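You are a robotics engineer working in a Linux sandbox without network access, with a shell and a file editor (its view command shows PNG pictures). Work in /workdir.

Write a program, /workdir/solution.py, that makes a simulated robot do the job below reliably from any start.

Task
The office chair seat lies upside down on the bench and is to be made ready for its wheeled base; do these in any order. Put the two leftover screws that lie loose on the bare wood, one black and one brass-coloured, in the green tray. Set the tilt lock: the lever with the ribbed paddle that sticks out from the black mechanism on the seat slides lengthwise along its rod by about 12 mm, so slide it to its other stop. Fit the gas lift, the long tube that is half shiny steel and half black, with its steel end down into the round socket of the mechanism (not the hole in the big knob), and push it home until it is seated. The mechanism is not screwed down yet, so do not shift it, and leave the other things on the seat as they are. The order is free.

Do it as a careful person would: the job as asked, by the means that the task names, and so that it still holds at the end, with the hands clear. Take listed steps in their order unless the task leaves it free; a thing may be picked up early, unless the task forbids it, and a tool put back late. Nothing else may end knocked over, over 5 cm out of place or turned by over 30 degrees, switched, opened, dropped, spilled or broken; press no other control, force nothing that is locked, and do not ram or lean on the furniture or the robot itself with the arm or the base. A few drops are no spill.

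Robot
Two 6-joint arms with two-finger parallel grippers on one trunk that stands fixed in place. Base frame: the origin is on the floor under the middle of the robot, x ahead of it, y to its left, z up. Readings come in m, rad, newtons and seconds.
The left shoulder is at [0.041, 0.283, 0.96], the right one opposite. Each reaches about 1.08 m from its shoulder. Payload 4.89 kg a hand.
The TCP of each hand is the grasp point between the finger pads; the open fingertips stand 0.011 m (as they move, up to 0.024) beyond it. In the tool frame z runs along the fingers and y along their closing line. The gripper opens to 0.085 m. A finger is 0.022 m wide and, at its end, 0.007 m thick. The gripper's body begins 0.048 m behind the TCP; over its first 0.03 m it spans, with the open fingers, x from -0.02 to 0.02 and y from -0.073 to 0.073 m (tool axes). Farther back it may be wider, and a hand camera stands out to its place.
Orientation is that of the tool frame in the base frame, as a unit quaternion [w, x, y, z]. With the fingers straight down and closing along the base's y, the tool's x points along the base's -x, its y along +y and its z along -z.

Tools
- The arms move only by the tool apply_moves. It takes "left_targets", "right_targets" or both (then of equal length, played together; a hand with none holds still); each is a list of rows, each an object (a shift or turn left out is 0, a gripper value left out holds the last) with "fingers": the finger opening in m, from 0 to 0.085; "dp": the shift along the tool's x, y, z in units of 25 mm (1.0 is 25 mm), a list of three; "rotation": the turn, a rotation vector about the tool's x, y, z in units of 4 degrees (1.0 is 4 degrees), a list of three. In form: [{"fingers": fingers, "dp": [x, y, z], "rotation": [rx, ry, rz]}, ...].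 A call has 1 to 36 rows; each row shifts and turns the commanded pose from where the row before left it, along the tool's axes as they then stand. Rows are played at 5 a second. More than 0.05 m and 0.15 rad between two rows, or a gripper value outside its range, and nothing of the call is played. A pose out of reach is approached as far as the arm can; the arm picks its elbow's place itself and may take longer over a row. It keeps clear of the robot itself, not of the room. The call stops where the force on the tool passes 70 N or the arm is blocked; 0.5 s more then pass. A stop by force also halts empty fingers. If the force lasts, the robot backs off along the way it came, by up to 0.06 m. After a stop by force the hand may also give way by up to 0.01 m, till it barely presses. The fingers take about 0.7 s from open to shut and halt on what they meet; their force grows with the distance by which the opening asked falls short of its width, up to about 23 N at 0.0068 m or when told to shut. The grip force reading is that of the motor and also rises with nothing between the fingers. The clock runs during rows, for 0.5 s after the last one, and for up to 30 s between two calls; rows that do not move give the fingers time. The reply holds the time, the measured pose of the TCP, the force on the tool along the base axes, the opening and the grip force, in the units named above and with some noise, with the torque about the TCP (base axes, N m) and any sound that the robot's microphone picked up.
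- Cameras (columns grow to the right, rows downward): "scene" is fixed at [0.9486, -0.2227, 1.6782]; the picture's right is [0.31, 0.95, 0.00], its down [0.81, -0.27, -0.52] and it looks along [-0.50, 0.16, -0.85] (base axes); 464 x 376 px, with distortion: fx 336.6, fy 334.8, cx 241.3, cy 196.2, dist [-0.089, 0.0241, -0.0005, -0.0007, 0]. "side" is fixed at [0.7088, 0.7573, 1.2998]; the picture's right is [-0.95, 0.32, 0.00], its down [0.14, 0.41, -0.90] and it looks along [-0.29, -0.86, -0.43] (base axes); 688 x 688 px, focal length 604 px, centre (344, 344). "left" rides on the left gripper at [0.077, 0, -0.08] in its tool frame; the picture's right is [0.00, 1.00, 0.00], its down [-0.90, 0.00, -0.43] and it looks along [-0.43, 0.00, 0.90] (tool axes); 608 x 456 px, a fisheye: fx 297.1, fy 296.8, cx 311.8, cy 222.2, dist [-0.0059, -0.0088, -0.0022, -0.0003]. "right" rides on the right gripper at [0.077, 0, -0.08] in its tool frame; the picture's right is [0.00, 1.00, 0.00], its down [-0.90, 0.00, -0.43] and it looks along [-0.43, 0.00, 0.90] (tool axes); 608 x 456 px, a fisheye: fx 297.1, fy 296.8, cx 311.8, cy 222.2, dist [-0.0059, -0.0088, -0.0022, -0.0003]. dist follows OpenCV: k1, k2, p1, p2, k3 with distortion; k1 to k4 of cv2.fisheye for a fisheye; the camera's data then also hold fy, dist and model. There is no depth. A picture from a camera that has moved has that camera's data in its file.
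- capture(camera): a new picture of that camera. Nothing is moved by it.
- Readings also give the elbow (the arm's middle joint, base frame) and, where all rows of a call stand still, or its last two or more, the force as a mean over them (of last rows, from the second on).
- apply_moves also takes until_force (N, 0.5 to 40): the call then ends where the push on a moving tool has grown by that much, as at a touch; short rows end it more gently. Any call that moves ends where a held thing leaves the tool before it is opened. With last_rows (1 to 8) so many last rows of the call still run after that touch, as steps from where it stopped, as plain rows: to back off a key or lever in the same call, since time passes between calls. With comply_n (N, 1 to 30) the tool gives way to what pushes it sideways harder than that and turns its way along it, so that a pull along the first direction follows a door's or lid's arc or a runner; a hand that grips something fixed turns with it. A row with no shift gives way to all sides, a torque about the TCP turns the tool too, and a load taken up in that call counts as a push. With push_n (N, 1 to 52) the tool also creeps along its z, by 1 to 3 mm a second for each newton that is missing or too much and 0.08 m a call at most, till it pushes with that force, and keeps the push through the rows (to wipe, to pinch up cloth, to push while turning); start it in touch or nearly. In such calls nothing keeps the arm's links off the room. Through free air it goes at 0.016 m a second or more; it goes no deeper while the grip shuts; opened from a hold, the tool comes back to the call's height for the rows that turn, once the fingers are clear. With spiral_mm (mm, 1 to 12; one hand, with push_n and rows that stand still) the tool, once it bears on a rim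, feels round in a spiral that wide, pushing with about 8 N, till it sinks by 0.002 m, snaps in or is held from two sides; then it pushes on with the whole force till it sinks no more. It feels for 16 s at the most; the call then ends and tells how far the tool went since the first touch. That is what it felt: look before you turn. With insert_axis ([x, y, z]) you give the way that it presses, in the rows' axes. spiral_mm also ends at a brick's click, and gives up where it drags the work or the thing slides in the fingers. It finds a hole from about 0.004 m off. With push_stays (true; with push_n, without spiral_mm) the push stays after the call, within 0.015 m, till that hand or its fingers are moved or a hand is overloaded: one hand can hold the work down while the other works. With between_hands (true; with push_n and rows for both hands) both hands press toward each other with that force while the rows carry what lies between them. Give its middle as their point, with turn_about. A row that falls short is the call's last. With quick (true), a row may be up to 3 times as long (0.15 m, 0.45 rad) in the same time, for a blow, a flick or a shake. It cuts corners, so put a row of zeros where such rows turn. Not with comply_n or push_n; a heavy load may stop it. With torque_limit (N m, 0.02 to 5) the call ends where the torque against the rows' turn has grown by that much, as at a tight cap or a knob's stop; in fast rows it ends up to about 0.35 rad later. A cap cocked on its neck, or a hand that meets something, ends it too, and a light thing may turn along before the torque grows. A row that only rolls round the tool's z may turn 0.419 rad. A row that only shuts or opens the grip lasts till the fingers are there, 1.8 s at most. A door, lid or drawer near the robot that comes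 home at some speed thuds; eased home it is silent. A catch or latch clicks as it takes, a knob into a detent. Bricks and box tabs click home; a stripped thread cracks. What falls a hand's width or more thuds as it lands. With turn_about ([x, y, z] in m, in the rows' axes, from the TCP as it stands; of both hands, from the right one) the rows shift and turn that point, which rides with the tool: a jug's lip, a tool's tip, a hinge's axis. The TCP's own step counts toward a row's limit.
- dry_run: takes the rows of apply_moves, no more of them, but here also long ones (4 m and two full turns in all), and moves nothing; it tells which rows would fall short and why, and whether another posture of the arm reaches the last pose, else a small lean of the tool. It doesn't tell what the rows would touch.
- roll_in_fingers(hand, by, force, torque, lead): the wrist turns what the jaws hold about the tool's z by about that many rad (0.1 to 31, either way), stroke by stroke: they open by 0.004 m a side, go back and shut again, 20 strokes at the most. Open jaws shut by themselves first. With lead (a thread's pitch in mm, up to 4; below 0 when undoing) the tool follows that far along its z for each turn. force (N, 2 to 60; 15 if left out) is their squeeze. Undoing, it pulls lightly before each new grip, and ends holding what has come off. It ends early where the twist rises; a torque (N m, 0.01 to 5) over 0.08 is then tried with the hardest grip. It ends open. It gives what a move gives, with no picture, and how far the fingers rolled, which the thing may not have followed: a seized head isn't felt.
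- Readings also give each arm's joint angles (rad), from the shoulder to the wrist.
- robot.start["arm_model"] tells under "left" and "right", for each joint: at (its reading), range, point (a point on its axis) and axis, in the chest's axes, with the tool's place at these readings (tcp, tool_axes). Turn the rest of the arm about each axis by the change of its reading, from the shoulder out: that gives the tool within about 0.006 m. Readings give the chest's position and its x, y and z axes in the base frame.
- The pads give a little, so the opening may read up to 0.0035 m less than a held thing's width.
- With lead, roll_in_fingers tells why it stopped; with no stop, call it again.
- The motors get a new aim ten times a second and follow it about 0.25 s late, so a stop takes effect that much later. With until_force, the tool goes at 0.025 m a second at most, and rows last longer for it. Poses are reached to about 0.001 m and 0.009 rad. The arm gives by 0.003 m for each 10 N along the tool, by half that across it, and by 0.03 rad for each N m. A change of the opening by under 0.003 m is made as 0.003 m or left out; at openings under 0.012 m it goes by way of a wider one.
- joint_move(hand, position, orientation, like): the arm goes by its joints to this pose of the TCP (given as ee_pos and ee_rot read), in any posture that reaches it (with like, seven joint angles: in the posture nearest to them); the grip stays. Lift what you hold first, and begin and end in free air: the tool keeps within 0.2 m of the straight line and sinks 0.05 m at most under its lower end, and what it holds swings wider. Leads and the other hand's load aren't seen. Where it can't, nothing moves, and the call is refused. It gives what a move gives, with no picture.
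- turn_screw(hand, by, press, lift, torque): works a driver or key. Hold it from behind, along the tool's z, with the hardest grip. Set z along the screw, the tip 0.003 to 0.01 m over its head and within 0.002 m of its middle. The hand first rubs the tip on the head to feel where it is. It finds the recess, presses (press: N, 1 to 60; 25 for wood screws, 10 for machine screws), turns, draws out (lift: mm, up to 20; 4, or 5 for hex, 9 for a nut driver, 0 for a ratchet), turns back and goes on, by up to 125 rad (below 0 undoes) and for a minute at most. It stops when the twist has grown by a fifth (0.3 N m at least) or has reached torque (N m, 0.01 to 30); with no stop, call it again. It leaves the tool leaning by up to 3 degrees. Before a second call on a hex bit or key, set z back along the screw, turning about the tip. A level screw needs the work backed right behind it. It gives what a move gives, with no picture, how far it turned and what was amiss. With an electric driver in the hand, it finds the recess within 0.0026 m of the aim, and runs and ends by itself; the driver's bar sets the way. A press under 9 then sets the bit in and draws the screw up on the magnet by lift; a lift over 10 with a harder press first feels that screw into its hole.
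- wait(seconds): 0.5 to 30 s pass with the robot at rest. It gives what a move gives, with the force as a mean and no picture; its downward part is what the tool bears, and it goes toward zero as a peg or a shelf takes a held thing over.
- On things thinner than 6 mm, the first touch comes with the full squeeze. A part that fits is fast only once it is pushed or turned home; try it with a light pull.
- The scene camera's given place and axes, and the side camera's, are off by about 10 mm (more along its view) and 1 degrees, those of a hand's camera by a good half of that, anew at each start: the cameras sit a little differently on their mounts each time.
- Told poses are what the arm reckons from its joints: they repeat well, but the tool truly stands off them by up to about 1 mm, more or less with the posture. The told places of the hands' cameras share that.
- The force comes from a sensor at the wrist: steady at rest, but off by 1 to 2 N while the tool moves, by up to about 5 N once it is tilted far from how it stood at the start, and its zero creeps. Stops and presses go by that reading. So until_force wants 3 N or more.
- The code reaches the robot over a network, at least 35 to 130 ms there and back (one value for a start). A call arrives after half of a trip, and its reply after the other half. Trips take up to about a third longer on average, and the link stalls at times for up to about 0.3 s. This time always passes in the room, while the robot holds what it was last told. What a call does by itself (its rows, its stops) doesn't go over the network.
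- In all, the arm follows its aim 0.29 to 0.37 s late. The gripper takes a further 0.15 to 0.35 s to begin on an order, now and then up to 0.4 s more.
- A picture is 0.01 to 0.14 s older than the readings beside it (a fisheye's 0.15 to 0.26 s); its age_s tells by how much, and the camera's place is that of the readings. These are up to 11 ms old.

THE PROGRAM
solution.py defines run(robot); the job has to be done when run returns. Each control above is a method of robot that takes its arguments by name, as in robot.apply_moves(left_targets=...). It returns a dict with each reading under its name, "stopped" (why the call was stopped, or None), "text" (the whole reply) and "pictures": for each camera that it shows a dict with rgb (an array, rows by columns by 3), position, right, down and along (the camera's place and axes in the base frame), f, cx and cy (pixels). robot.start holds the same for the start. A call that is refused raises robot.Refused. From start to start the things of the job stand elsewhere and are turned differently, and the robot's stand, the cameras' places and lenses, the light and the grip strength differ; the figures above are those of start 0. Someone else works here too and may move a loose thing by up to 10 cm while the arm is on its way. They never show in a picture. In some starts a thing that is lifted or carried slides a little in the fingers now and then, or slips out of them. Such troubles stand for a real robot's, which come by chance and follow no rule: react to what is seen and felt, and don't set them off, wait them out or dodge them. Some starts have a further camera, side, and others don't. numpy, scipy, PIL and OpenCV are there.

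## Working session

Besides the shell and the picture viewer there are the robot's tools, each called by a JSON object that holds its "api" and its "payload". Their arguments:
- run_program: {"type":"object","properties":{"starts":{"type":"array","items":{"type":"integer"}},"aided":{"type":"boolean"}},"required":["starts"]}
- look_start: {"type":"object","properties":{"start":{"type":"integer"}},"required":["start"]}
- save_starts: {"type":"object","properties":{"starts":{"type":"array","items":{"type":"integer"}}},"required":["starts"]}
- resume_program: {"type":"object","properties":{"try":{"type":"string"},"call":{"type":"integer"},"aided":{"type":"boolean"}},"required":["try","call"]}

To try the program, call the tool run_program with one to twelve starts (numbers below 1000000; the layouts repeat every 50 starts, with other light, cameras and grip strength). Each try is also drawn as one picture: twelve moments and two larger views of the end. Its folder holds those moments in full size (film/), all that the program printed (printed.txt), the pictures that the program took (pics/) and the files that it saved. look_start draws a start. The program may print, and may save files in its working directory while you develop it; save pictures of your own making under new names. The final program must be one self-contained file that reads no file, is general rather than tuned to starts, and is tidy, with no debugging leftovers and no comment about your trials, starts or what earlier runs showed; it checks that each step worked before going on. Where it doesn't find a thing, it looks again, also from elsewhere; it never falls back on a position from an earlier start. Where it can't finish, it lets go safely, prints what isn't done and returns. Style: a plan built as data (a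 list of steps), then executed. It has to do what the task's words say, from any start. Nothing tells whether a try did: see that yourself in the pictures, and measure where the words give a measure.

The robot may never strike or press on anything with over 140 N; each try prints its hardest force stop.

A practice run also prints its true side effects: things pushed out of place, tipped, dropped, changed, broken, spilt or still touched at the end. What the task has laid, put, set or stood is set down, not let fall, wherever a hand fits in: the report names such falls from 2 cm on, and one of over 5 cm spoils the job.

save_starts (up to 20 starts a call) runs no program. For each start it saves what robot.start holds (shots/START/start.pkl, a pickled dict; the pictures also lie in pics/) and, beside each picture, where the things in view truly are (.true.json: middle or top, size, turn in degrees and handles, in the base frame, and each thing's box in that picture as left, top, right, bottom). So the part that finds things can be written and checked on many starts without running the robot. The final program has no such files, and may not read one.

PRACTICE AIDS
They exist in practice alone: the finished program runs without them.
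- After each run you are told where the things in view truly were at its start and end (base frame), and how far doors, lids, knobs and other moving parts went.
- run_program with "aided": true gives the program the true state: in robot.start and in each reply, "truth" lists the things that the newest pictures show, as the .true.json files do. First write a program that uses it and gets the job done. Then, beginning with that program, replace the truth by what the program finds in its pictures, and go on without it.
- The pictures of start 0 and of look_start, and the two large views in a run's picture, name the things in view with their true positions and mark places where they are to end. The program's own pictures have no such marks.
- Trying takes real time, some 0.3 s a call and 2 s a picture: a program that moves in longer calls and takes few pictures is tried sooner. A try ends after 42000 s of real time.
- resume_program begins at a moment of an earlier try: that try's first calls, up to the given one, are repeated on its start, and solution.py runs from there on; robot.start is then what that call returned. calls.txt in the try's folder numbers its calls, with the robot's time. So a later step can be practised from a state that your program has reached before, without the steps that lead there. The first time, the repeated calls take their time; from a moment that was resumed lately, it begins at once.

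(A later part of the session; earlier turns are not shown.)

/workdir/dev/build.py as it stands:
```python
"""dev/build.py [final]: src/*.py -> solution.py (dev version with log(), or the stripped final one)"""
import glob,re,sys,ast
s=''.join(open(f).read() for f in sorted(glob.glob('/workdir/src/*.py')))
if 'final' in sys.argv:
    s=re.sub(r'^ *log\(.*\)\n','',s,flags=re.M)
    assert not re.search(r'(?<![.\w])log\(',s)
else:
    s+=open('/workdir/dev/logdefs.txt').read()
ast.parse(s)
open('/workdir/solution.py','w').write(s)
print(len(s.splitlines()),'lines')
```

```bash
cd /workdir && sed -n 860,1432p solution.py
```

```text
            self.arms.grip([hand], opening)
        for hand in HANDS:
            if self.way_up(hand):
                self.arms.travel({hand: self.way_up(hand)})


# ---------------------------------------------------------------- the job: screws

PICK_OPENING, RELEASE_OPENING = 0.03, 0.022
TRAY_PUSH = 0.034
LEANS = (0, 15, -15, 30, -30)


class Screws:
    """Takes the loose screws to the tray."""

    def __init__(self, place):
        self.place = place
        self.arms = place.arms
        self.stowed = []
        self.tried = []
        self.tray_pushed = False

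    def stow(self, kind):
        scene = self.place.current_scene()
        if not scene.tray:
            raise Trouble("the tray is not to be seen")
        hand = "right"
        if scene.screws[kind]:
            hand, ends = self.pick(kind)
            self.lay_down(kind, hand, ends)
        if not self.lies_in_tray(kind, hand):
            raise Trouble(f"the {kind} screw is not to be seen in the tray")

    def grasp_pose(self, screw, yaw, lean):
        """The fingertips reach the bench beside a lying screw, and halfway down a standing one."""
        rot = tool(yaw, lean)
        tips = block([-0.011, 0.011], [0], [fingertip_reach(0.006)])
        height = self.place.scene.bench + (0.013 if screw.upright else 0.001) - lowest(tips, rot)
        pinch = rot[:, 2] * (tips[0, 2] - (0.012 if screw.upright else 0.004))
        return at_height(screw.at - pinch, height), rot

    def times_tried(self, pose):
        return sum(np.linalg.norm(pose[0] - place) < 0.012 and np.trace(rot.T @ pose[1]) > 2.85 for place, rot in self.tried)

    def choose_grasp(self, kind):
        scene = self.place.scene
        screw, room, points = scene.screws[kind], scene.room(kind), hand_points(PICK_OPENING)
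        yaws = ([(yaw, 0) for yaw in range(-150, 151, 15)] if screw.upright else
                [(wrap(screw.angle + flip + skew), skew) for flip in (0, 180) for skew in (0, 18, -18)])
        nearer = "left" if screw.at[1] > 0.15 else "right"
        options = []
        for (yaw, skew), lean, hand in itertools.product(yaws, LEANS, HANDS):
            pose = self.grasp_pose(screw, yaw, lean)
            free = clearance(room, points, [pose])
            if free > 0:
                cost = abs(lean) / 60 + abs(skew) / 30 + abs(yaw) / 200 + (hand != nearer) - 120 * min(free, 0.02)
                options.append((cost + 2 * self.times_tried(pose), hand, yaw, lean))
        for _, hand, yaw, lean in sorted(options)[:30]:
            self.place.park(other(hand))
            pose = self.grasp_pose(screw, yaw, lean)
            over_tray = self.place.above((scene.tray.at, tool(0)), HOVER_HEIGHT)
            if self.arms.can_follow(hand, self.place.way_to(hand, pose) + [pose, over_tray]):
                return hand, yaw, lean
        return None

    def choose_push(self, kind):
        """A pose with the fingers just inside one wall of the tray, and the way through that wall which best frees the screw."""
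        scene = self.place.scene
        tray, room, points = scene.tray, scene.room("tray"), hand_points(PICK_OPENING)
        gap = beside(scene.screws[kind].at, TRAY_SHAPE, tray.at, tray.angle)
        options = []
        for quarter, flip in itertools.product(range(4), (0, 180)):
            angle, (deep, wide) = tray.angle + 90 * quarter, np.roll([TRAY_LENGTH / 2, TRAY_WIDTH / 2], quarter)
            way = heading(angle)
            gained = beside(scene.screws[kind].at, TRAY_SHAPE, tray.at + way * TRAY_PUSH, tray.angle) - gap
            front = tray.at + way * (deep + TRAY_PUSH) + np.linspace(-wide, wide, 15)[:, None] * heading(angle + 90)
            pose = at_height(tray.at + way * (deep - 0.024), scene.bench + 0.014 + fingertip_reach(PICK_OPENING)), tool(wrap(angle + flip))
            if (gap < 0.04 and gained > 0.015 and scene.is_bare(front).all() and room(at_height(front, scene.bench + CELL)).min() > 0.004
                    and clearance(room, points, [pose, (pose[0] + way * (TRAY_PUSH + 0.011), pose[1])]) > 0.003):
                options.append((abs(wrap(angle + flip)) / 200 - 100 * gained, pose, way))
        for _, pose, way in sorted(options, key=lambda option: option[0]):
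            if self.arms.can_follow("right", self.place.way_to("right", pose) + [pose, (pose[0] + way * TRAY_PUSH, pose[1])]):
                return pose, way
        return None

    def push_tray_off(self, kind):
        """Slide the tray a little away from a screw that lies against it; only once, so that it stays about in its place."""
        self.place.park("left")
        push = None if self.tray_pushed else self.choose_push(kind)
        if push:
            pose, way = push
            self.arms.go("right", *self.place.way_to("right", pose), opening=PICK_OPENING)
            if self.tray_is_below("right") and self.place.lower("right", pose, 0.04) < 0.004:
                self.tray_pushed = True
                self.arms.feel("right", way * (TRAY_PUSH + 0.011), 5)
                self.arms.shift(["right"], way * -0.008)

    def tray_is_below(self, hand):
        """Look whether the tray stands where it was thought to; if not, note its new place."""
        scene = self.place.scene
        tray = find_tray([self.place.look(hand)], around(scene.tray.at, 0.22), scene.bench)
        if np.linalg.norm(tray.at - scene.tray.at) < 0.008 and abs(wrap(tray.angle - scene.tray.angle, 180)) < 8:
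            return True
        if tray.score < 0.3:
            raise Trouble("the tray is no longer where it was")
        scene.tray = tray
        return False

    def pick(self, kind):
        """Take the screw; gives the hand and the screw's ends in that hand's frame."""
        scene = self.place.scene
        screw, grasp = scene.screws[kind], self.choose_grasp(kind)
        if not grasp:
            self.push_tray_off(kind)
            raise Trouble(f"no hand fitted around the {kind} screw")
        hand, yaw, lean = grasp
        view = self.place.look(hand, *self.place.way_to(hand, self.grasp_pose(screw, yaw, lean)), opening=WIDE_OPEN)
        seen = find_screw([view], around(screw.at, 0.04), scene.bench, kind, 0.0007, scene.is_bare, scene.tray, stances=[screw.upright])
        if seen.score < 0.35 or np.linalg.norm(seen.at - screw.at) > 0.007:
            raise Trouble(f"the {kind} screw is no longer where it was")
        screw = screw._replace(at=(screw.at + seen.at) / 2)
        pose = self.grasp_pose(screw, yaw, lean)
        self.tried.append(pose)
        self.arms.go(hand, self.place.above(pose, HOVER_HEIGHT - 0.01), opening=PICK_OPENING)
        if self.place.lower(hand, (pose[0] + UP * (0 if screw.upright else 0.004), pose[1]), 0.1, 0.005) > 0.004:
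            raise Trouble(f"something is in the way to the {kind} screw")
        if not screw.upright:
            self.arms.feel(hand, UP * -0.009, 3, 0.001)
            self.arms.shift([hand], UP * 0.001)
        self.arms.grip([hand], 0.0)
        place, rot = self.arms.pose(hand)
        self.place.load = Load(hand, [(place, rot)], PICK_OPENING)
        if not EMPTY < self.arms.width(hand) < 0.016:
            raise Trouble(f"the fingers missed the {kind} screw")
        foot, length = at_height(screw.at, scene.bench), SCREW_LENGTH[kind]
        ends = [foot, foot + UP * length] if screw.upright else [foot + side * heading(yaw) * length / 2 for side in (-1, 1)]
        return hand, (np.array(ends) - place) @ rot

    def choose_release(self, kind, hand, ends):
        """The way to a pose just over the tray's floor, beside what is there; a standing screw is tilted so that it lies down."""
        scene = self.place.scene
        here = self.arms.pose(hand)
        room, points = scene.room(kind), np.vstack([hand_points(RELEASE_OPENING), ends])
        axis = heading(scene.tray.angle)
        spot = scene.tray.at + axis * (-0.02 if self.stowed and self.stowed[-1] @ axis > 0 else 0.02)
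        options = []
        for yaw, lean in itertools.product(range(-165, 166, 15), LEANS):
            rot = tool(yaw, lean)
            slant = np.degrees(np.arcsin(min(abs(unit(ends[1] - ends[0]) @ rot[2]), 1)))
            pose = at_height(spot - rot @ ends.mean(axis=0), scene.bench + TRAY_FLOOR + 0.004 - lowest(points, rot)), rot
            free = clearance(room, points, [pose])
            if free > 0.002:
                cost = abs(yaw - yaw_of(here[1])) / 200 + abs(lean) / 60 + slant / 100 + (slant > 65) - 150 * min(free, 0.014)
                options.append((cost, pose))
        for _, pose in sorted(options, key=lambda option: option[0])[:30]:
            path = carry_path(room, points, here, pose, scene.bench)
            if path and self.arms.can_follow(hand, path + [pose]):
                return path, pose
        raise Trouble("the hand does not fit into the tray")

    def lay_down(self, kind, hand, ends):
        for _ in range(4):
            path, pose = self.choose_release(kind, hand, ends)
            hindrance = self.place.carry(path)
            if self.arms.width(hand) < EMPTY:
                raise Trouble(f"the {kind} screw slipped out of the fingers")
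            if hindrance:
                raise Trouble(f"the {kind} screw did not get to the tray ({hindrance})")
            if self.tray_is_below(hand):
                break
        else:
            raise Trouble("the tray was not found twice at the same place")
        self.arms.feel(hand, pose[0] - self.arms.place(hand), 4, 0.003)
        if self.arms.place(hand)[2] - pose[0][2] > 0.016:
            raise Trouble("something is in the way to the tray's floor")
        self.arms.grip([hand], RELEASE_OPENING)
        self.place.load = None
        self.arms.go(hand, self.place.above(pose, HOVER_HEIGHT), stride=0.02)

    def lies_in_tray(self, kind, hand):
        """Look into the tray from two sides."""
        scene = self.place.scene
        self.place.park(other(hand))
        views = []
        for yaw in np.clip(yaw_of(self.arms.pose(hand)[1]), -50, 50) + np.array([0, 50]):
            pose = facing(at_height(scene.tray.at, scene.bench), 0.25, yaw, 5)
            path = self.place.way_to(hand, pose)[:-1] if np.linalg.norm(self.arms.place(hand) - pose[0]) > 0.12 else []
            views.append(self.place.look(hand, *path, pose, opening=WIDE_OPEN))
        tray = find_tray(views, around(scene.tray.at, 0.2), scene.bench)
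        screw = find_screw(views, around(tray.at, 0.09), scene.bench + TRAY_FLOOR, kind, 0.0007,
                           lambda points: beside(points, TRAY_SHAPE, tray.at, tray.angle) < -0.005, on_wood=False)
        if tray.score < 0.35 or screw.score < 0.45:
            return False
        scene.tray, scene.screws[kind] = tray, None
        self.stowed.append(screw.at - tray.at)
        return True


# ---------------------------------------------------------------- the job: gas lift and tilt lock

LIFT_WEIGHT, GRIP_ON_SLEEVE, GRIP_LEAN = 9.7, 0.022, 20
SLEEVE_OPENING, STEEL_OPENING = 0.07, 0.046
TIP_HOVER, BORE_DEPTH = 0.045, 0.031
SEAT_CROSSING = (-0.17, 0.24, -0.01)
PECKS = [0 * UP] + [0.0013 * heading(angle) for angle in (60, 240, 120, 300, 0, 180)]


class Fitting:
    """The left hand brings the gas lift by its sleeve and then holds the mechanism down through it; the right one does the rest."""

    def __init__(self, place):
        self.place = place
        self.arms = place.arms
        self.mechanism = None
        self.tip = self.axis = None
        self.hemmed_in = False
        self.hanging = 0.0
        self.lever_start = None

    def on_mechanism(self, x, y, z):
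        """A point given in the mechanism's axes, from the middle of the socket's rim."""
        return self.mechanism.at + turn(UP, self.mechanism.angle) @ [x, y, z]

    def tip_place(self):
        place, rot = self.arms.pose("left")
        return place + rot @ self.tip

    def depth(self):
        return self.mechanism.at[2] - self.tip_place()[2]

    def push(self):
        """How hard the left hand pushes the lift down, beyond letting it rest by its weight."""
        return self.arms.force("left")[2] - self.hanging - LIFT_WEIGHT

    def upright_pose(self, tip):
        """The left hand's pose that holds the lift plumb with its lower end at tip."""
        rot = tool(self.mechanism.angle - 31, GRIP_LEAN - 90)
        rot = Rotation.align_vectors([UP], [rot @ self.axis])[0].as_matrix() @ rot
        return tip - rot @ self.tip, rot

    def follow(self, slid):
        """Allow for the lift having slid that far along its axis in the fingers."""
        self.tip = self.tip + self.axis * slid
        self.place.load.way_back[:] = [(place - rot @ self.axis * slid, rot) for place, rot in self.place.load.way_back]

    def check_held(self, resting=False):
        """See that the sleeve is in the fingers, and follow the lift if it has slid along in them; tells by how much."""
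        if abs(self.arms.width("left") - 2 * SLEEVE_RADIUS) > 0.006:
            raise Trouble("the gas lift's sleeve is not in the fingers")
        axis = self.arms.pose("left")[1] @ self.axis
        slid, score = find_shoulder(self.place.look("left"), self.tip_place() + axis * STEEL_LENGTH, axis)
        if score < 0.25 + 0.2 * axis[2] or resting and slid > -0.02:
            if axis[2] > 0.99:
                self.sound_bench()
            raise Trouble("the gas lift is not seen to be held near its middle")
        if abs(slid) > 0.005:
            self.follow(slid)
        return slid

    def sound_bench(self):
        """Take the upright lift high back to where it was stood up, and feel there how far it hangs out of the fingers."""
        spare = STEEL_LENGTH + SLEEVE_LENGTH + self.tip @ self.axis
        way = [self.arms.pose("left")] + self.place.way_back()
        self.arms.go("left", *[(place + UP * spare, rot) for place, rot in way if (rot @ self.axis)[2] > 0.99], stride=0.025, swing=0.1)
        if self.arms.feel("left", UP * (self.place.scene.bench - self.tip_place()[2] - 0.02), 4):
            self.follow(self.place.scene.bench - self.tip_place()[2])

    def stand_in_socket(self):
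        hindrance = self.place.carry(self.pick(), swing=0.1)
        self.check_held()
        if hindrance:
            raise Trouble(f"the gas lift did not come upright ({hindrance})")
        for point in self.way_over_seat(self.tip_place()) + [self.on_mechanism(0, 0, TIP_HOVER)]:
            self.bring(point)
        for _ in range(3):
            self.line_up()
            if any(self.enter(offset) for offset in PECKS):
                self.place.load = None
                return
            self.arms.go("left", self.upright_pose(self.on_mechanism(0, 0, TIP_HOVER)), stride=0.01)
        raise Trouble("the gas lift does not enter the socket")

    @staticmethod
    def grasp_pose(lift):
        return lift.at + heading(lift.angle) * GRIP_ON_SLEEVE, tool(wrap(lift.angle), GRIP_LEAN)

    def ways_upright(self, lift, grasp):
        """Paths that stand the lift up over the strip of bench that it lay on, first those from which a fall would end there."""
< truncated lines 290-292 >
...(lift.angle)
        for advance, swung in itertools.product((0.06, 0.11, 0.16, 0.22, 0.3), (0 * shares, shares ** 2, shares)):
            rots = [turn(UP, swing * part) @ turn(heading(lift.angle - 90), 90 * share) @ grasp[1] for share, part in zip(shares, swung)]
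            yield [(start + axis * advance * share - rot @ self.tip, rot) for share, rot in zip(shares, rots)]

    def way_over_seat(self, tip):
        """The points that take the lift's lower end from tip low over the seat, to the side of the socket that is free of the knob."""
        edge = self.on_mechanism(*SEAT_CROSSING)
        return [at_height(tip, edge[2]), edge, self.on_mechanism(0, 0.12, TIP_HOVER)]

    def choose_way(self):
        """A way to stand the lift up, if the hand has room to take its sleeve and to follow one."""
        scene = self.place.scene
        room, hand, grasp = scene.room("lift"), hand_points(SLEEVE_OPENING), self.grasp_pose(scene.lift)
        if self.hemmed_in or clearance(room, hand, [grasp]) < 0.001:
            return None
        self.axis = grasp[1].T @ heading(scene.lift.angle)
        self.tip = -self.axis * (STEEL_LENGTH + GRIP_ON_SLEEVE)
        core = self.tip + np.linspace(0, STEEL_LENGTH + SLEEVE_LENGTH, 30)[:, None] * self.axis
        for path in self.ways_upright(scene.lift, grasp):
            poses = poses_along(path, 0.015, 0.1)
            onward = [self.upright_pose(point) for point in self.way_over_seat(path[-1][0] + path[-1][1] @ self.tip)]
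            if (clearance(room, core, poses) > STEEL_RADIUS and clearance(room, hand, poses) > 0.003
                    and self.arms.can_follow("left", self.place.way_to("left", grasp) + [grasp] + path + onward)):
                return [(grasp[0] + UP * 0.01, grasp[1])] + path
        return None

    def choose_drag(self):
        """A free place to take the steel, as near the sleeve as may be, and a shift from there onto bare wood."""
        scene = self.place.scene
        lift, room, narrow, wide = scene.lift, scene.room("lift"), hand_points(STEEL_OPENING), hand_points(SLEEVE_OPENING)
        axis, side = heading(lift.angle), heading(lift.angle + 90)
        options = []
        for station, lean, across in itertools.product(np.arange(0.03, 0.19, 0.015), (0, -20), (0.06, -0.06, 0.09, -0.09)):
            pose, moved = (lift.at - axis * station + UP * 0.009, tool(wrap(lift.angle), lean)), lift._replace(at=lift.at + side * across)
            free = clearance(room, narrow, [(pose[0] + side * part, pose[1]) for part in np.linspace(0, across, 5)])
            bare = scene.is_bare(moved.at + np.linspace(-STEEL_LENGTH, SLEEVE_LENGTH, 40)[:, None] * axis).mean()
            gained = min(clearance(room, wide, [self.grasp_pose(moved)]), 0.015)
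            if free > 0.004 and bare > 0.8 and gained > 0.004:
                options.append((station + abs(across) - 5 * (min(free, 0.012) + gained) - bare, pose, side * across))
        for _, pose, shift in sorted(options, key=lambda option: option[0])[:10]:
            if self.arms.can_follow("left", self.place.way_to("left", pose) + [pose, (pose[0] + shift, pose[1])]):
                return pose, shift
        return None

    def take(self, pose, opening, radius):
        """See from above that the lift still lies there, and shut the fingers on its part of that radius, and on nothing else."""
        scene = self.place.scene
        view = self.place.look("left", *self.place.way_to("left", self.grasp_pose(scene.lift)), opening=WIDE_OPEN)
        lift = find_lift([view], around(scene.lift.at, 0.3), scene.bench)
        if lift.score < 0.28 or np.linalg.norm(lift.at - scene.lift.at) > 0.008 or abs(wrap(lift.angle - scene.lift.angle)) > 5:
            raise Trouble("the gas lift is no longer where it was")
        self.arms.go("left", self.place.above(pose, HOVER_HEIGHT - 0.005), opening=opening)
        self.hemmed_in = radius == SLEEVE_RADIUS
        if self.place.lower("left", pose, 0.1, 0.005) > 0.004:
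            raise Trouble("something is in the way to the gas lift")
        self.arms.grip(["left"], 0.0)
        self.place.load = Load("left", [pose], opening)
        if not -0.005 < self.arms.width("left") - 2 * radius < 0.0016:
            raise Trouble("what is in the fingers is not just the gas lift")
        self.hemmed_in = False

    def draw_clear(self):
        """Drag the lift by its steel, away from whatever leaves the hand no room."""
        self.hemmed_in = False
        drag = self.choose_drag()
        if not drag:
            raise Trouble("there is no room to take the gas lift")
        pose, shift = drag
        self.take(pose, STEEL_OPENING, STEEL_RADIUS)
        self.arms.feel("left", shift, 15)
        self.place.load.way_back[:] = [self.arms.pose("left")]
        self.place.put_back()

    def pick(self):
        """Take the lift off the bench by its sleeve; gives the path that stands it up."""
        for _ in range(3):
            scene = self.place.current_scene()
            if not (scene.lift and scene.mechanism):
                raise Trouble("the gas lift or the mechanism is not to be seen")
            self.mechanism = scene.mechanism
            self.place.park("right")
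            path = self.choose_way()
            if path:
                self.take(self.grasp_pose(scene.lift), SLEEVE_OPENING, SLEEVE_RADIUS)
                if abs(self.check_held()) > 0.012:
                    raise Trouble("the gas lift is not held where it was meant to be")
                return path
            self.draw_clear()
        raise Trouble("there is no room to stand the gas lift up")

    def bring(self, point):
        """Take the upright lift's lower end to the point; where it slides down onto something, stop, raise it and go on."""
        for _ in range(4):
            self.hanging = self.arms.force("left")[2]
            hindrance = self.place.carry([self.upright_pose(point)], swing=0.1, until_force=6)
            slid = self.check_held(resting=self.push() > -LIFT_WEIGHT / 2)
            if not hindrance:
                return
            self.arms.shift(["left"], UP * (0.005 - slid))
        raise Trouble(f"the gas lift did not get to the socket ({hindrance})")

    def socket_views(self):
        yaws = sorted(self.mechanism.angle + np.array([37, 86]), key=lambda yaw: abs(yaw - yaw_of(self.arms.pose("right")[1])))
        return [self.place.look("right", facing(self.on_mechanism(0, 0, 0.055), 0.24, yaw, -36), opening=WIDE_OPEN) for yaw in yaws]

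    def sight_lift(self):
        """See the tube and the socket together from two sides, so that the camera's own errors drop out."""
        views = self.socket_views()
        self.check_held()
        tip, axis, score = find_tube(views, self.tip_place())
        rims = [find_socket(view, self.mechanism.at) for view in views]
        if score < 0.15 or min(rim.score for rim in rims) < 0.25:
            raise Trouble("the gas lift's end and the socket are not to be seen together")
        sides = np.array([np.cross(UP, view.place - rim.at) for view, rim in zip(views, rims)] + [UP])
        socket = np.linalg.solve(sides, [side @ rim.at for side, rim in zip(sides, rims + rims[:1])])
        place, rot = self.arms.pose("left")
        self.mechanism, self.tip, self.axis = self.mechanism._replace(at=socket), rot.T @ (tip - place), rot.T @ axis

    def line_up(self):
        for _ in range(4):
            self.sight_lift()
            off = np.linalg.norm((self.tip_place() - self.mechanism.at)[:2])
            lean = np.linalg.norm((self.arms.pose("left")[1] @ self.axis)[:2])
            if off < 0.005 and lean < 0.02:
                break
            self.arms.go("left", self.upright_pose(self.on_mechanism(0, 0, TIP_HOVER)), stride=0.01, swing=0.04)
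        self.arms.go("left", self.upright_pose(self.on_mechanism(0, 0, 0.004)), stride=0.008, swing=0.04)
        self.hanging = self.arms.force("left")[2]

    def enter(self, offset):
        """Lower the lift that much off the socket's middle; tells whether it went down the bore."""
        for _ in range(4):
            miss = self.mechanism.at + offset - self.tip_place()
            if np.linalg.norm(miss[:2]) < 0.0003 and abs(miss[2]) < 0.005:
                break
            self.arms.shift(["left"], miss, 0.004)
        self.arms.feel("left", UP * -(BORE_DEPTH + 0.035), 4, 0.002)
        self.check_held()
        if self.depth() > 0.02:
            return True
        self.arms.shift(["left"], UP * self.depth(), 0.004)
        return False

    def press(self, force, most=0.016):
        """Bring the left hand's push on the lift to that force."""
        gone = 0.0
        for _ in range(12):
            step = np.clip((force - self.push()) / 2500, -0.003, 0.003)
            if abs(force - self.push()) < 1.5 or abs(gone + step) > most:
                break
            self.arms.shift(["left"], UP * -step)
            gone += step

    def push_home(self):
        """With the lift resting in the bore, the right hand takes the steel and both push until it snaps in."""
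        self.press(2)
        rot = tool(self.mechanism.angle + 86, -60)
        steel = self.on_mechanism(0, 0, 0.097)
        before = steel - rot[:, 2] * 0.08, rot
        self.arms.go("right", before, opening=0.055)
        self.arms.go("right", (steel, rot), stride=0.015)
        unloaded = self.arms.force("right")
        self.arms.snapped = False
        self.arms.grip(["right"], 0.0)
        if abs(self.arms.width("right") - 2 * STEEL_RADIUS) < 0.005:
            for _ in range(16):
                if self.arms.snapped or self.push() + (self.arms.force("right") - unloaded)[2] > 46:
                    break
                self.arms.shift(HANDS, UP * -0.001)
        self.arms.grip(["right"], 0.055)
        self.arms.go("right", before, stride=0.02)
        self.press(0)
        self.press(-LIFT_WEIGHT - 5, most=0.011)
        fast = self.push() < -LIFT_WEIGHT - 3
        self.press(0)
        if not fast:
            raise Trouble("the gas lift is not fast in the socket")

    def rod_pose(self, hub, rod_bearing):
        """The right hand's pose on the rod next to the hub, leaning away from the paddle."""
        axis = heading(rod_bearing)
        rot = turn(axis, -18) @ tool(rod_bearing)
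        return hub + axis * 0.02 - rot[:, 2] * 0.008, rot

    def sight_lever(self):
        """The lever, and how far it stands from the middle of its travel toward the mechanism."""
        halfway = self.on_mechanism(*HUB_HALFWAY)
        place, rot = self.rod_pose(halfway, self.mechanism.angle + 88)
        lever = find_lever(self.place.look("right", (place - rot[:, 2] * 0.1, rot), opening=0.06), self.mechanism)
        if lever.score < 0.1:
            raise Trouble("the lever is not to be seen")
        return lever, (lever.at - halfway) @ heading(self.mechanism.angle + 90)

    def slide_lever(self):
        lever, before = self.sight_lever()
        if self.lever_start is None:
            self.lever_start = before
        sign = -np.sign(self.lever_start)
        way, left_to_go = sign * heading(self.mechanism.angle + 90), LEVER_TRAVEL - sign * (before - self.lever_start)
        self.press(15)
        place, rot = self.rod_pose(lever.at, lever.angle)
        self.arms.go("right", (place - rot[:, 2] * 0.04, rot), opening=0.036)
        self.arms.feel("right", rot[:, 2] * 0.04, 4)
        unloaded = self.arms.force("right")
        self.arms.grip(["right"], 0.0)
        gripped = self.arms.place("right")
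        for _ in range(24 if abs(self.arms.width("right") - 2 * ROD_RADIUS) < 0.004 else 0):
            self.arms.shift(["right"], way * 0.001)
            gone, force = (self.arms.place("right") - gripped) @ way, (unloaded - self.arms.force("right")) @ way
            if force > (6 if gone > left_to_go - 0.002 else 18):
                break
        self.arms.grip(["right"], 0.036)
        self.press(0)
        if sign * (self.sight_lever()[1] - self.lever_start) < LEVER_TRAVEL - 0.002:
            raise Trouble("the lever has not reached its other stop")

    def back_off(self):
        """Draw the right hand back if it is at the mechanism, and ease the left hand's push."""
        place, rot = self.arms.pose("right")
        if self.arms.width("right") < 0.035:
            self.arms.grip(["right"], self.arms.width("right") + 0.028)
        if self.arms.width("right") < WIDE_OPEN - 0.01:
            self.arms.travel({"right": [(place - rot[:, 2] * 0.08, rot)]}, stride=0.02)
        self.ease()

    def ease(self):
        if self.arms.width("left") < WIDE_OPEN - 0.01:
            self.press(0)

    def let_go(self):
        """Take the left hand off the lift, and see that the lift stays plumb."""
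        self.ease()
        self.arms.grip(["left"], WIDE_OPEN)
        place, rot = self.arms.pose("left")
        away = np.linalg.norm((place - self.mechanism.at)[:2])
        self.arms.go("left", (place - rot[:, 2] * (0.14 - away), rot), stride=0.02)
        _, axis, score = find_tube(self.socket_views(), self.mechanism.at)
        if score < 0.15 or np.linalg.norm(axis[:2]) > np.radians(2.5):
            raise Trouble("the gas lift is not seen to stand plumb")


# ---------------------------------------------------------------- the plan

Step = namedtuple("Step", "what do recover tries after", defaults=[None])


def make_plan(place):
    screws, fitting = Screws(place), Fitting(place)
    standing = "stand the gas lift in the socket"
    return [
        Step("put the black screw in the tray", partial(screws.stow, "black"), place.put_back, 8),
        Step("put the brass screw in the tray", partial(screws.stow, "brass"), place.put_back, 8),
        Step(standing, fitting.stand_in_socket, place.put_back, 7),
        Step("push the gas lift home", fitting.push_home, fitting.back_off, 4, after=standing),
        Step("slide the tilt lock", fitting.slide_lever, fitting.back_off, 3, after=standing),
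        Step("let go of the gas lift", fitting.let_go, fitting.back_off, 2, after=standing),
        Step("take the right hand away", partial(place.park, "right"), place.arms.rest, 2),
        Step("take the left hand away", partial(place.park, "left"), place.arms.rest, 2),
    ]


def carry_out(step, mishaps):
    """Try the step until its own checks pass; tells whether they did."""
    for _ in range(step.tries):
        try:
            step.do()
            return True
        except mishaps as mishap:
            print(f"{step.what}: {mishap}")
            with suppress(*mishaps):
                step.recover()
    return False


def run(robot):
    mishaps = (Trouble, robot.Refused, ValueError, IndexError, cv2.error)
    undone = []
    for step in make_plan(Workplace(robot)):
        if step.after in undone or not carry_out(step, mishaps):
            undone.append(step.what)
    print("not done: " + "; ".join(undone) if undone else "all done")
```

```bash
cd /workdir && ls runs/051_start21 runs/051_start21/pics | head -80; cat dev/st5.py; cat dev/stage.py; grep -n "" runs/051_start21/calls.txt | sed -n 25,70p | cut -c1-220
```

```text
runs/051_start21:
calls.txt
film
film.png
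log.txt
pics
printed.txt
solution.py

runs/051_start21/pics:
000_left.json
000_left.png
000_right.json
000_right.png
000_scene.json
000_scene.png
000_side.json
000_side.png
002_left.json
002_left.png
003_right.json
003_right.png
006_left.json
006_left.png
007_right.json
007_right.png
009_left.json
009_left.png
010_right.json
010_right.png
013_left.json
013_left.png
014_right.json
014_right.png
017_left.json
017_left.png
018_right.json
018_right.png
020_left.json
020_left.png
021_right.json
021_right.png
024_left.json
024_left.png
025_right.json
025_right.png
027_left.json
027_left.png
028_right.json
028_right.png
036_left.json
036_left.png
044_left.json
044_left.png
047_left.json
047_left.png
050_left.json
050_left.png
055_left.json
055_left.png
062_left.json
062_left.png
063_right.json
063_right.png
065_left.json
065_left.png
066_right.json
066_right.png
069_left.json
069_left.png
070_right.json
070_right.png
072_left.json
072_left.png
073_right.json
073_right.png
076_left.json
076_left.png
077_right.json
077_right.png


# staged: lift only, up to standing in the socket; the fingers are loosened for a moment once
_plan = make_plan
def make_plan(place):
    p = _plan(place)
    return p[2:4] + p[5:]
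_play = Arms.play
_carry = Workplace.carry
_state = {"n": 0, "now": False}
def _staged_carry(self, path, **options):
    _state["n"] += 1
    _state["now"] = _state["n"] == _state["leg"][0]
    return _carry(self, path, **options)
Workplace.carry = _staged_carry
def _staged(self, rows, rest=3, **options):
    if _state["now"]:
        _state["now"] = False
        own = [dict(r) for r in rows["left"]]
        k = min(int(len(own) * _state["leg"][1]), len(own) - 3)
        own[k]["fingers"] = 0.055
        own[k + 1]["fingers"] = 0.0
        log("STAGED loosening at row", k, "of", len(own))
        out = _play(self, {"left": own}, rest, **options)
        _play(self, {"left": [{"fingers": 0.0}]}, 5)
        log("regripped", self.force("left"), self.width("left"))
        return out
    return _play(self, rows, rest, **options)
Arms.play = _staged
_run = run
def run(robot):
    _state["leg"] = [(1, 0.2), (1, 0.4), (1, 0.6), (1, 0.8), (3, 0.3), (3, 0.85), (4, 0.3), (5, 0.5)][int(abs(robot.start["left_ee_pos"][0]) * 1e4) % 8]
    print("staged", _state["leg"])
    _run(robot)
"""dev/stage.py: solution.py = dev build + staged mishaps (throwaway), chosen by the tray-independent start pose"""
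import subprocess,sys
subprocess.run(['python3','/workdir/dev/build.py'])
s=open('/workdir/solution.py').read()
s+=open(sys.argv[1]).read()
open('/workdir/solution.py','w').write(s)
25:25 50.3 s apply_moves
26:26 50.9 s dry_run
27:27 51.0 s dry_run
28:28 51.1 s dry_run
29:29 51.1 s dry_run
30:30 54.6 s apply_moves
31:31 54.7 s capture
32:32 56.7 s apply_moves
33:33 58.1 s apply_moves
34:34 62.8 s apply_moves
35:35 64.1 s apply_moves
36:36 66.5 s apply_moves
37:37 66.6 s capture
38:38 71.3 s apply_moves
39:39 71.4 s capture
40:40 76.4 s apply_moves
41:41 76.4 s capture
42:42 80.4 s apply_moves
43:43 82.7 s apply_moves
44:44 84.0 s apply_moves
45:45 84.0 s capture
46:46 87.1 s apply_moves
47:47 88.4 s apply_moves
48:48 91.0 s apply_moves
49:49 95.5 s apply_moves
50:50 95.6 s capture
51:51 95.7 s capture
52:52 99.3 s apply_moves
53:53 99.4 s capture
54:54 99.5 s capture
55:55 103.8 s apply_moves
56:56 103.9 s capture
57:57 104.0 s capture
58:58 107.8 s apply_moves
59:59 107.9 s capture
60:60 108.0 s capture
61:61 113.1 s apply_moves
62:62 113.2 s capture
63:63 113.2 s capture
64:64 116.9 s apply_moves
65:65 117.0 s capture
66:66 117.1 s capture
67:67 119.8 s apply_moves
68:68 119.8 s capture
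69:69 119.9 s capture
70:70 124.0 s apply_moves
```

```bash
cd /workdir && dev/py dev/pics.py 051_start21 47 50 55 && ls runs/051_start21/film
```

```text
00_0s.png
01_20s.png
02_57s.png
03_71s.png
04_88s.png
05_113s.png
06_151s.png
07_183s.png
08_229s.png
09_260s.png
10_313s.png
11_360s.png
```

View /workdir/v/a.png

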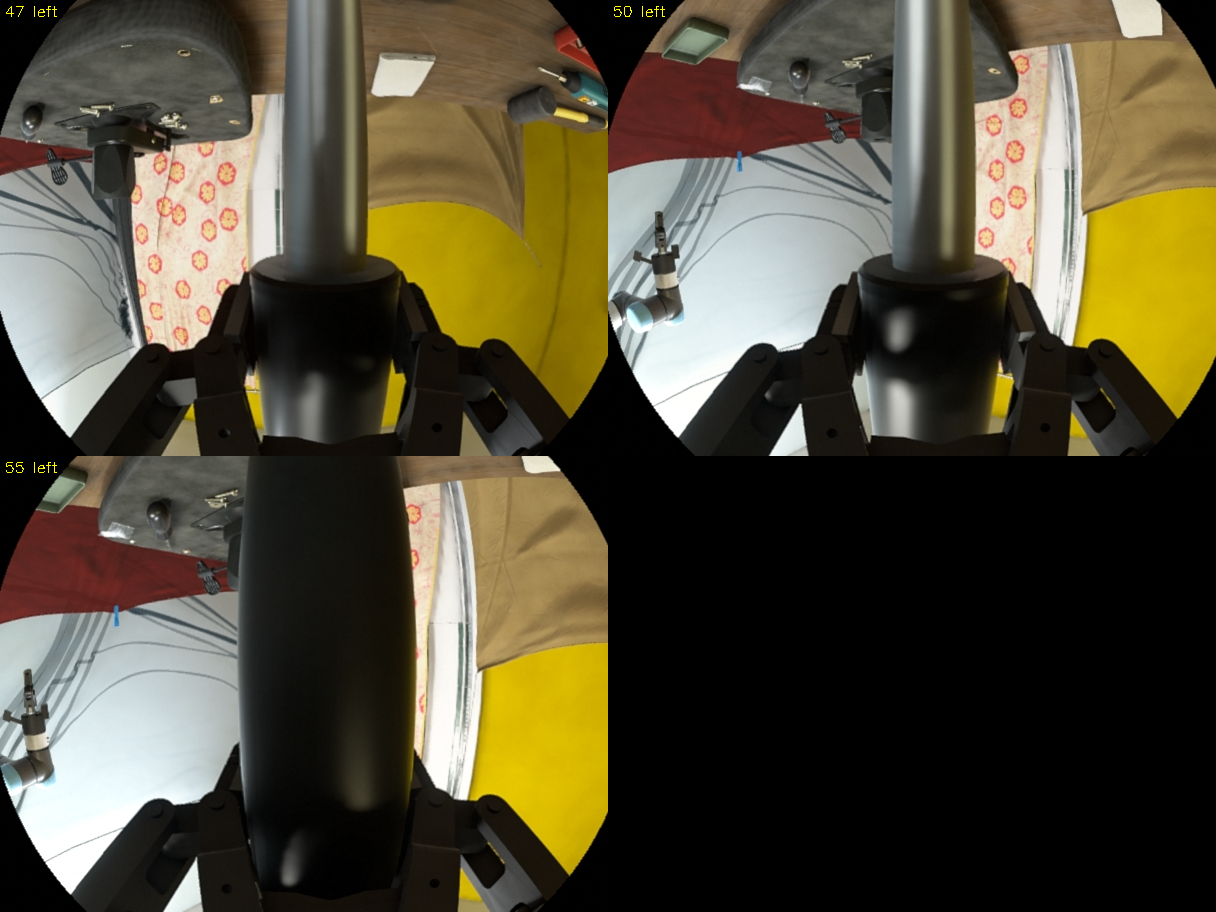

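```bash
cd /workdir && python3 dev/build.py final && cp solution.py v/sol_final_052.py && grep -c "log(" solution.py; grep -n "open(" solution.py; ls runs | sed 's/.*start//' | sort -n | uniq | tr '\n' ' '
```

```text
1432 lines
1
0 1 2 3 4 5 6 7 8 9 10 11 12 13 14 15 16 17 18 19 20 21 22 23 24 25 26 27 28 29 30 31 32 33 34 35 36 37 38 39 40 41 42 43 44 45 46 47 48 49 103 157 224 318 331 407 482 519 528 711 814 925 1002 2004 2059 2110 2163 2221 2279 2333 3137 3245 3339 3402 3519 3644 3729 3813 4105 4211 4316 4423 4528 4630 4734 4841 4907 
```

{"api": "run_program", "payload": {"starts": [5001,5112,5223,5334,5445,5506,5617,5728,5839,5940,6011,6135]}}

```text
start 5001: the program ran to its end; ended at 315 s after 163 calls; force stops 0; side effects: none; picture: runs/052_start5001/film.png
truly, at the start (base frame, m): extra long blackened cross-head screw middle [0.415, -0.035, 0.754], turned -90.0 degrees; green parts tray middle [0.283, -0.118, 0.762], turned -13.0 degrees; brass-coloured cross-head screw middle [0.434, 0.139, 0.764], turned -128.0 degrees; tilt housing middle [0.782, -0.053, 0.856], turned to -0.0 degrees (shut 0.0, open 14.0); height lever middle [0.824, -0.265, 0.87], turned to -0.0 degrees (shut 0.0, open 25.0); cross-head screw middle [0.749, -0.274, 0.815], turned -90.0 degrees; cross-head screw middle [0.615, -0.265, 0.815], turned -90.0 degrees; scrap of clear wrapping film middle [0.566, -0.225, 0.83], its own corners [[0.546, -0.188, 0.825], [0.536, -0.257, 0.825], [0.585, -0.259, 0.825], [0.594, -0.201, 0.825]], 87% lying open; left front armrest thread middle [0.575, 0.15, 0.79], slid to -0.0 (shut 0.0, open 0.0); tilt tension knob middle [0.74, -0.047, 0.911], turned to 360.0 degrees (shut 0.0, open 1080.0); long cross-head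 screw middle [0.656, -0.008, 0.829], turned -37.0 degrees; cross-head screw middle [0.708, 0.14, 0.815], turned -90.0 degrees; cross-head screw middle [0.654, -0.031, 0.829], turned -62.0 degrees; cross-head screw middle [0.665, -0.037, 0.829], turned -78.0 degrees; black screwdriver middle [0.643, -0.17, 0.838], turned -147.0 degrees; washer middle [0.669, -0.049, 0.826], turned -90.0 degrees
truly, at the end (base frame, m): extra long blackened cross-head screw middle [0.264, -0.113, 0.758], turned -48.0 degrees; green parts tray middle [0.283, -0.118, 0.762], turned -13.0 degrees; brass-coloured cross-head screw middle [0.309, -0.123, 0.759], turned -110.0 degrees; tilt lock slide of the height lever middle [0.843, 0.002, 0.861], slid to 0.012 (shut 0.0, open 0.012); tilt housing middle [0.782, -0.052, 0.856], turned to -0.0 degrees (shut 0.0, open 14.0); cross-head screw middle [0.524, 0.574, 0.758], turned 174.0 degrees; cross-head screw middle [0.551, 0.577, 0.758], turned -54.0 degrees; red screw tray middle [0.53, 0.61, 0.762], turned -90.0 degrees; cross-head screw middle [0.615, -0.265, 0.815], turned -90.0 degrees; scrap of clear wrapping film middle [0.566, -0.225, 0.83], its own corners [[0.546, -0.188, 0.825], [0.536, -0.256, 0.825], [0.585, -0.259, 0.825], [0.594, -0.2, 0.825]], 86% lying open
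truly, parts that move: tilt housing turns from 0 (shut) to 14 (open) degrees: -0 at the start, -0 to -0 on the way, -0 at the end; height lever turns from 0 (shut) to 25 (open) degrees: -0 at the start, -0 to -0 on the way, -0 at the end; left front armrest thread slides from 0 (shut) to 0 (open) mm: -0 at the start, -0 to -0 on the way, -0 at the end; tilt tension knob turns from 0 (shut) to 1080 (open) degrees: 360 at the start, 360 to 360 on the way, 360 at the end; gas lift sleeve turns from 0 (shut) to 360 (open) degrees: 0 at the start, -0.2 to 0 on the way, -0.2 at the end; sliding end of the gas lift slides from 0 (shut) to 85 (open) mm: 0.5 at the start, 0.3 to 1 on the way, 1 at the end; right rear armrest thread slides from 0 (shut) to 0 (open) mm: -0 at the start, -0 to -0 on the way, -0 at the end; gas lift release pin slides from 0 (shut) to 7 (open) mm: -0 at the start, -0 to -0 on the way, -0 at the end
all done

start 5112: the program ran to its end; ended at 328 s after 169 calls; force stops 0; side effects: none; picture: runs/052_start5112/film.png
truly, at the start (base frame, m): extra long blackened cross-head screw middle [0.415, 0.015, 0.754], turned -90.0 degrees; green parts tray middle [0.345, -0.11, 0.762], turned -90.0 degrees; brass-coloured cross-head screw middle [0.438, 0.159, 0.764], turned -88.0 degrees; tilt housing middle [0.782, -0.003, 0.856], turned to -0.0 degrees (shut 0.0, open 14.0); cross-head screw middle [0.615, -0.215, 0.815], turned -90.0 degrees; scrap of clear wrapping film middle [0.566, -0.175, 0.83], its own corners [[0.546, -0.138, 0.825], [0.536, -0.207, 0.825], [0.585, -0.209, 0.825], [0.594, -0.151, 0.825]], 87% lying open; cross-head screw middle [0.749, -0.224, 0.815], turned -90.0 degrees; cross-head screw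 middle [0.708, 0.19, 0.815], turned -90.0 degrees; left front armrest thread middle [0.575, 0.2, 0.79], slid to -0.0 (shut 0.0, open 0.0); height lever middle [0.824, -0.215, 0.87], turned to -0.0 degrees (shut 0.0, open 25.0); tilt tension knob middle [0.74, 0.003, 0.911], turned to 360.0 degrees (shut 0.0, open 1080.0); long cross-head screw middle [0.656, 0.042, 0.829], turned -37.0 degrees; cross-head screw middle [0.759, 0.113, 0.829], turned 62.0 degrees; gas lift sleeve middle [0.629, 0.316, 0.775], turned to 0.0 degrees (shut 0.0, open 360.0); cross-head screw middle [0.754, 0.092, 0.829], turned 18.0 degrees; cross-head screw middle [0.654, 0.019, 0.829], turned -62.0 degrees
truly, at the end (base frame, m): extra long blackened cross-head screw middle [0.344, -0.091, 0.758], turned -92.0 degrees; green parts tray middle [0.345, -0.11, 0.762], turned -90.0 degrees; brass-coloured cross-head screw middle [0.352, -0.129, 0.759], turned -87.0 degrees; tilt lock slide of the height lever middle [0.842, 0.053, 0.861], slid to 0.012 (shut 0.0, open 0.012); tilt housing middle [0.781, -0.002, 0.856], turned to -0.0 degrees (shut 0.0, open 14.0); red screw tray middle [0.53, 0.66, 0.762], turned -90.0 degrees; cross-head screw middle [0.615, -0.215, 0.815], turned -90.0 degrees; scrap of clear wrapping film middle [0.565, -0.175, 0.83], its own corners [[0.546, -0.138, 0.825], [0.536, -0.206, 0.825], [0.585, -0.209, 0.825], [0.594, -0.15, 0.825]], 87% lying open; jaw of the blue line peg middle [0.755, -0.796, 0.902], turned to 7.6 degrees (shut 0.0, open 22.0)
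truly, parts that move: tilt housing turns from 0 (shut) to 14 (open) degrees: -0 at the start, -0 to -0 on the way, -0 at the end; left front armrest thread slides from 0 (shut) to 0 (open) mm: -0 at the start, -0 to -0 on the way, -0 at the end; height lever turns from 0 (shut) to 25 (open) degrees: -0 at the start, -0 to -0 on the way, -0 at the end; tilt tension knob turns from 0 (shut) to 1080 (open) degrees: 360 at the start, 360 to 360 on the way, 360 at the end; gas lift sleeve turns from 0 (shut) to 360 (open) degrees: 0 at the start, -0.1 to 0 on the way, -0.1 at the end; sliding end of the gas lift slides from 0 (shut) to 85 (open) mm: 0.5 at the start, 0.3 to 1.1 on the way, 1 at the end; rear right plate thread slides from 0 (shut) to 0 (open) mm: -0 at the start, -0 to -0 on the way, -0 at the end; gas lift release pin slides from 0 (shut) to 7 (open) mm: -0 at the start, -0 to -0 on the way, -0 at the end
all done

start 5223: the program ran to its end; ended at 301 s after 161 calls; force stops 0; side effects: none; picture: runs/052_start5223/film.png
truly, at the start (base frame, m): extra long blackened cross-head screw middle [0.415, -0.035, 0.754], turned -90.0 degrees; green parts tray middle [0.268, -0.019, 0.762], turned -64.0 degrees; brass-coloured cross-head screw middle [0.436, 0.001, 0.764], turned -143.0 degrees; tilt housing middle [0.782, -0.053, 0.856], turned to -0.0 degrees (shut 0.0, open 14.0); cross-head screw middle [0.708, 0.14, 0.815], turned -90.0 degrees; left front armrest thread middle [0.575, 0.15, 0.79], slid to -0.0 (shut 0.0, open 0.0); cross-head screw middle [0.615, -0.265, 0.815], turned -90.0 degrees; scrap of clear wrapping film middle [0.566, -0.225, 0.83], its own corners [[0.546, -0.188, 0.825], [0.536, -0.257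, 0.825], [0.585, -0.259, 0.825], [0.594, -0.201, 0.825]], 87% lying open; gas lift sleeve middle [0.629, 0.266, 0.775], turned to 0.0 degrees (shut 0.0, open 360.0); long cross-head screw middle [0.656, -0.008, 0.829], turned -37.0 degrees; cross-head screw middle [0.759, 0.063, 0.829], turned 62.0 degrees; tilt tension knob middle [0.74, -0.047, 0.911], turned to 360.0 degrees (shut 0.0, open 1080.0); cross-head screw middle [0.754, 0.042, 0.829], turned 18.0 degrees; cross-head screw middle [0.654, -0.031, 0.829], turned -62.0 degrees; cross-head screw middle [0.749, -0.274, 0.815], turned -90.0 degrees; gas lift middle [0.485, 0.266, 0.775], turned 90.0 degrees
truly, at the end (base frame, m): extra long blackened cross-head screw middle [0.259, -0.001, 0.758], turned -33.0 degrees; green parts tray middle [0.268, -0.019, 0.762], turned -64.0 degrees; brass-coloured cross-head screw middle [0.285, -0.039, 0.759], turned -85.0 degrees; tilt lock slide of the height lever middle [0.843, 0.002, 0.861], slid to 0.012 (shut 0.0, open 0.012); tilt housing middle [0.782, -0.053, 0.856], turned to -0.0 degrees (shut 0.0, open 14.0); cross-head screw middle [0.524, 0.574, 0.758], turned 174.0 degrees; cross-head screw middle [0.513, 0.6, 0.758], turned -82.0 degrees; cross-head screw middle [0.551, 0.577, 0.758], turned -54.0 degrees; cross-head screw middle [0.518, 0.624, 0.758], turned -126.0 degrees; red screw tray middle [0.53, 0.61, 0.762], turned -90.0 degrees; cross-head screw middle [0.542, 0.618, 0.758], turned 140.0 degrees; cross-head screw middle [0.513, 0.642, 0.758], turned -114.0 degrees; driver bit middle [0.64, 0.612, 0.77], turned to 0.0 degrees (shut 0.0, open 360.0); screw-in key middle [0.64, 0.682, 0.791], slid to -0.0 (shut 0.0, open 0.003); screw-out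 key middle [0.64, 0.708, 0.791], slid to -0.0 (shut 0.0, open 0.003); cross-head screw middle [0.615, -0.265, 0.815], turned -90.0 degrees
truly, parts that move: tilt housing turns from 0 (shut) to 14 (open) degrees: -0 at the start, -0 to -0 on the way, -0 at the end; left front armrest thread slides from 0 (shut) to 0 (open) mm: -0 at the start, -0 to -0 on the way, -0 at the end; gas lift sleeve turns from 0 (shut) to 360 (open) degrees: 0 at the start, -0.1 to 0 on the way, -0 at the end; tilt tension knob turns from 0 (shut) to 1080 (open) degrees: 360 at the start, 360 to 360 on the way, 360 at the end; height lever turns from 0 (shut) to 25 (open) degrees: -0 at the start, -0 to -0 on the way, -0 at the end; right rear armrest thread slides from 0 (shut) to 0 (open) mm: -0 at the start, -0 to -0 on the way, -0 at the end; gas lift release pin slides from 0 (shut) to 7 (open) mm: -0 at the start, -0 to -0 on the way, -0 at the end; tilt lock slide of the height lever slides from 0 (shut) to 12 (open) mm: 0 at the start, 0 to 12 on the way, 12 at the end
all done

start 5334: the program ran to its end; ended at 309 s after 154 calls; force stops 0; side effects: none; picture: runs/052_start5334/film.png
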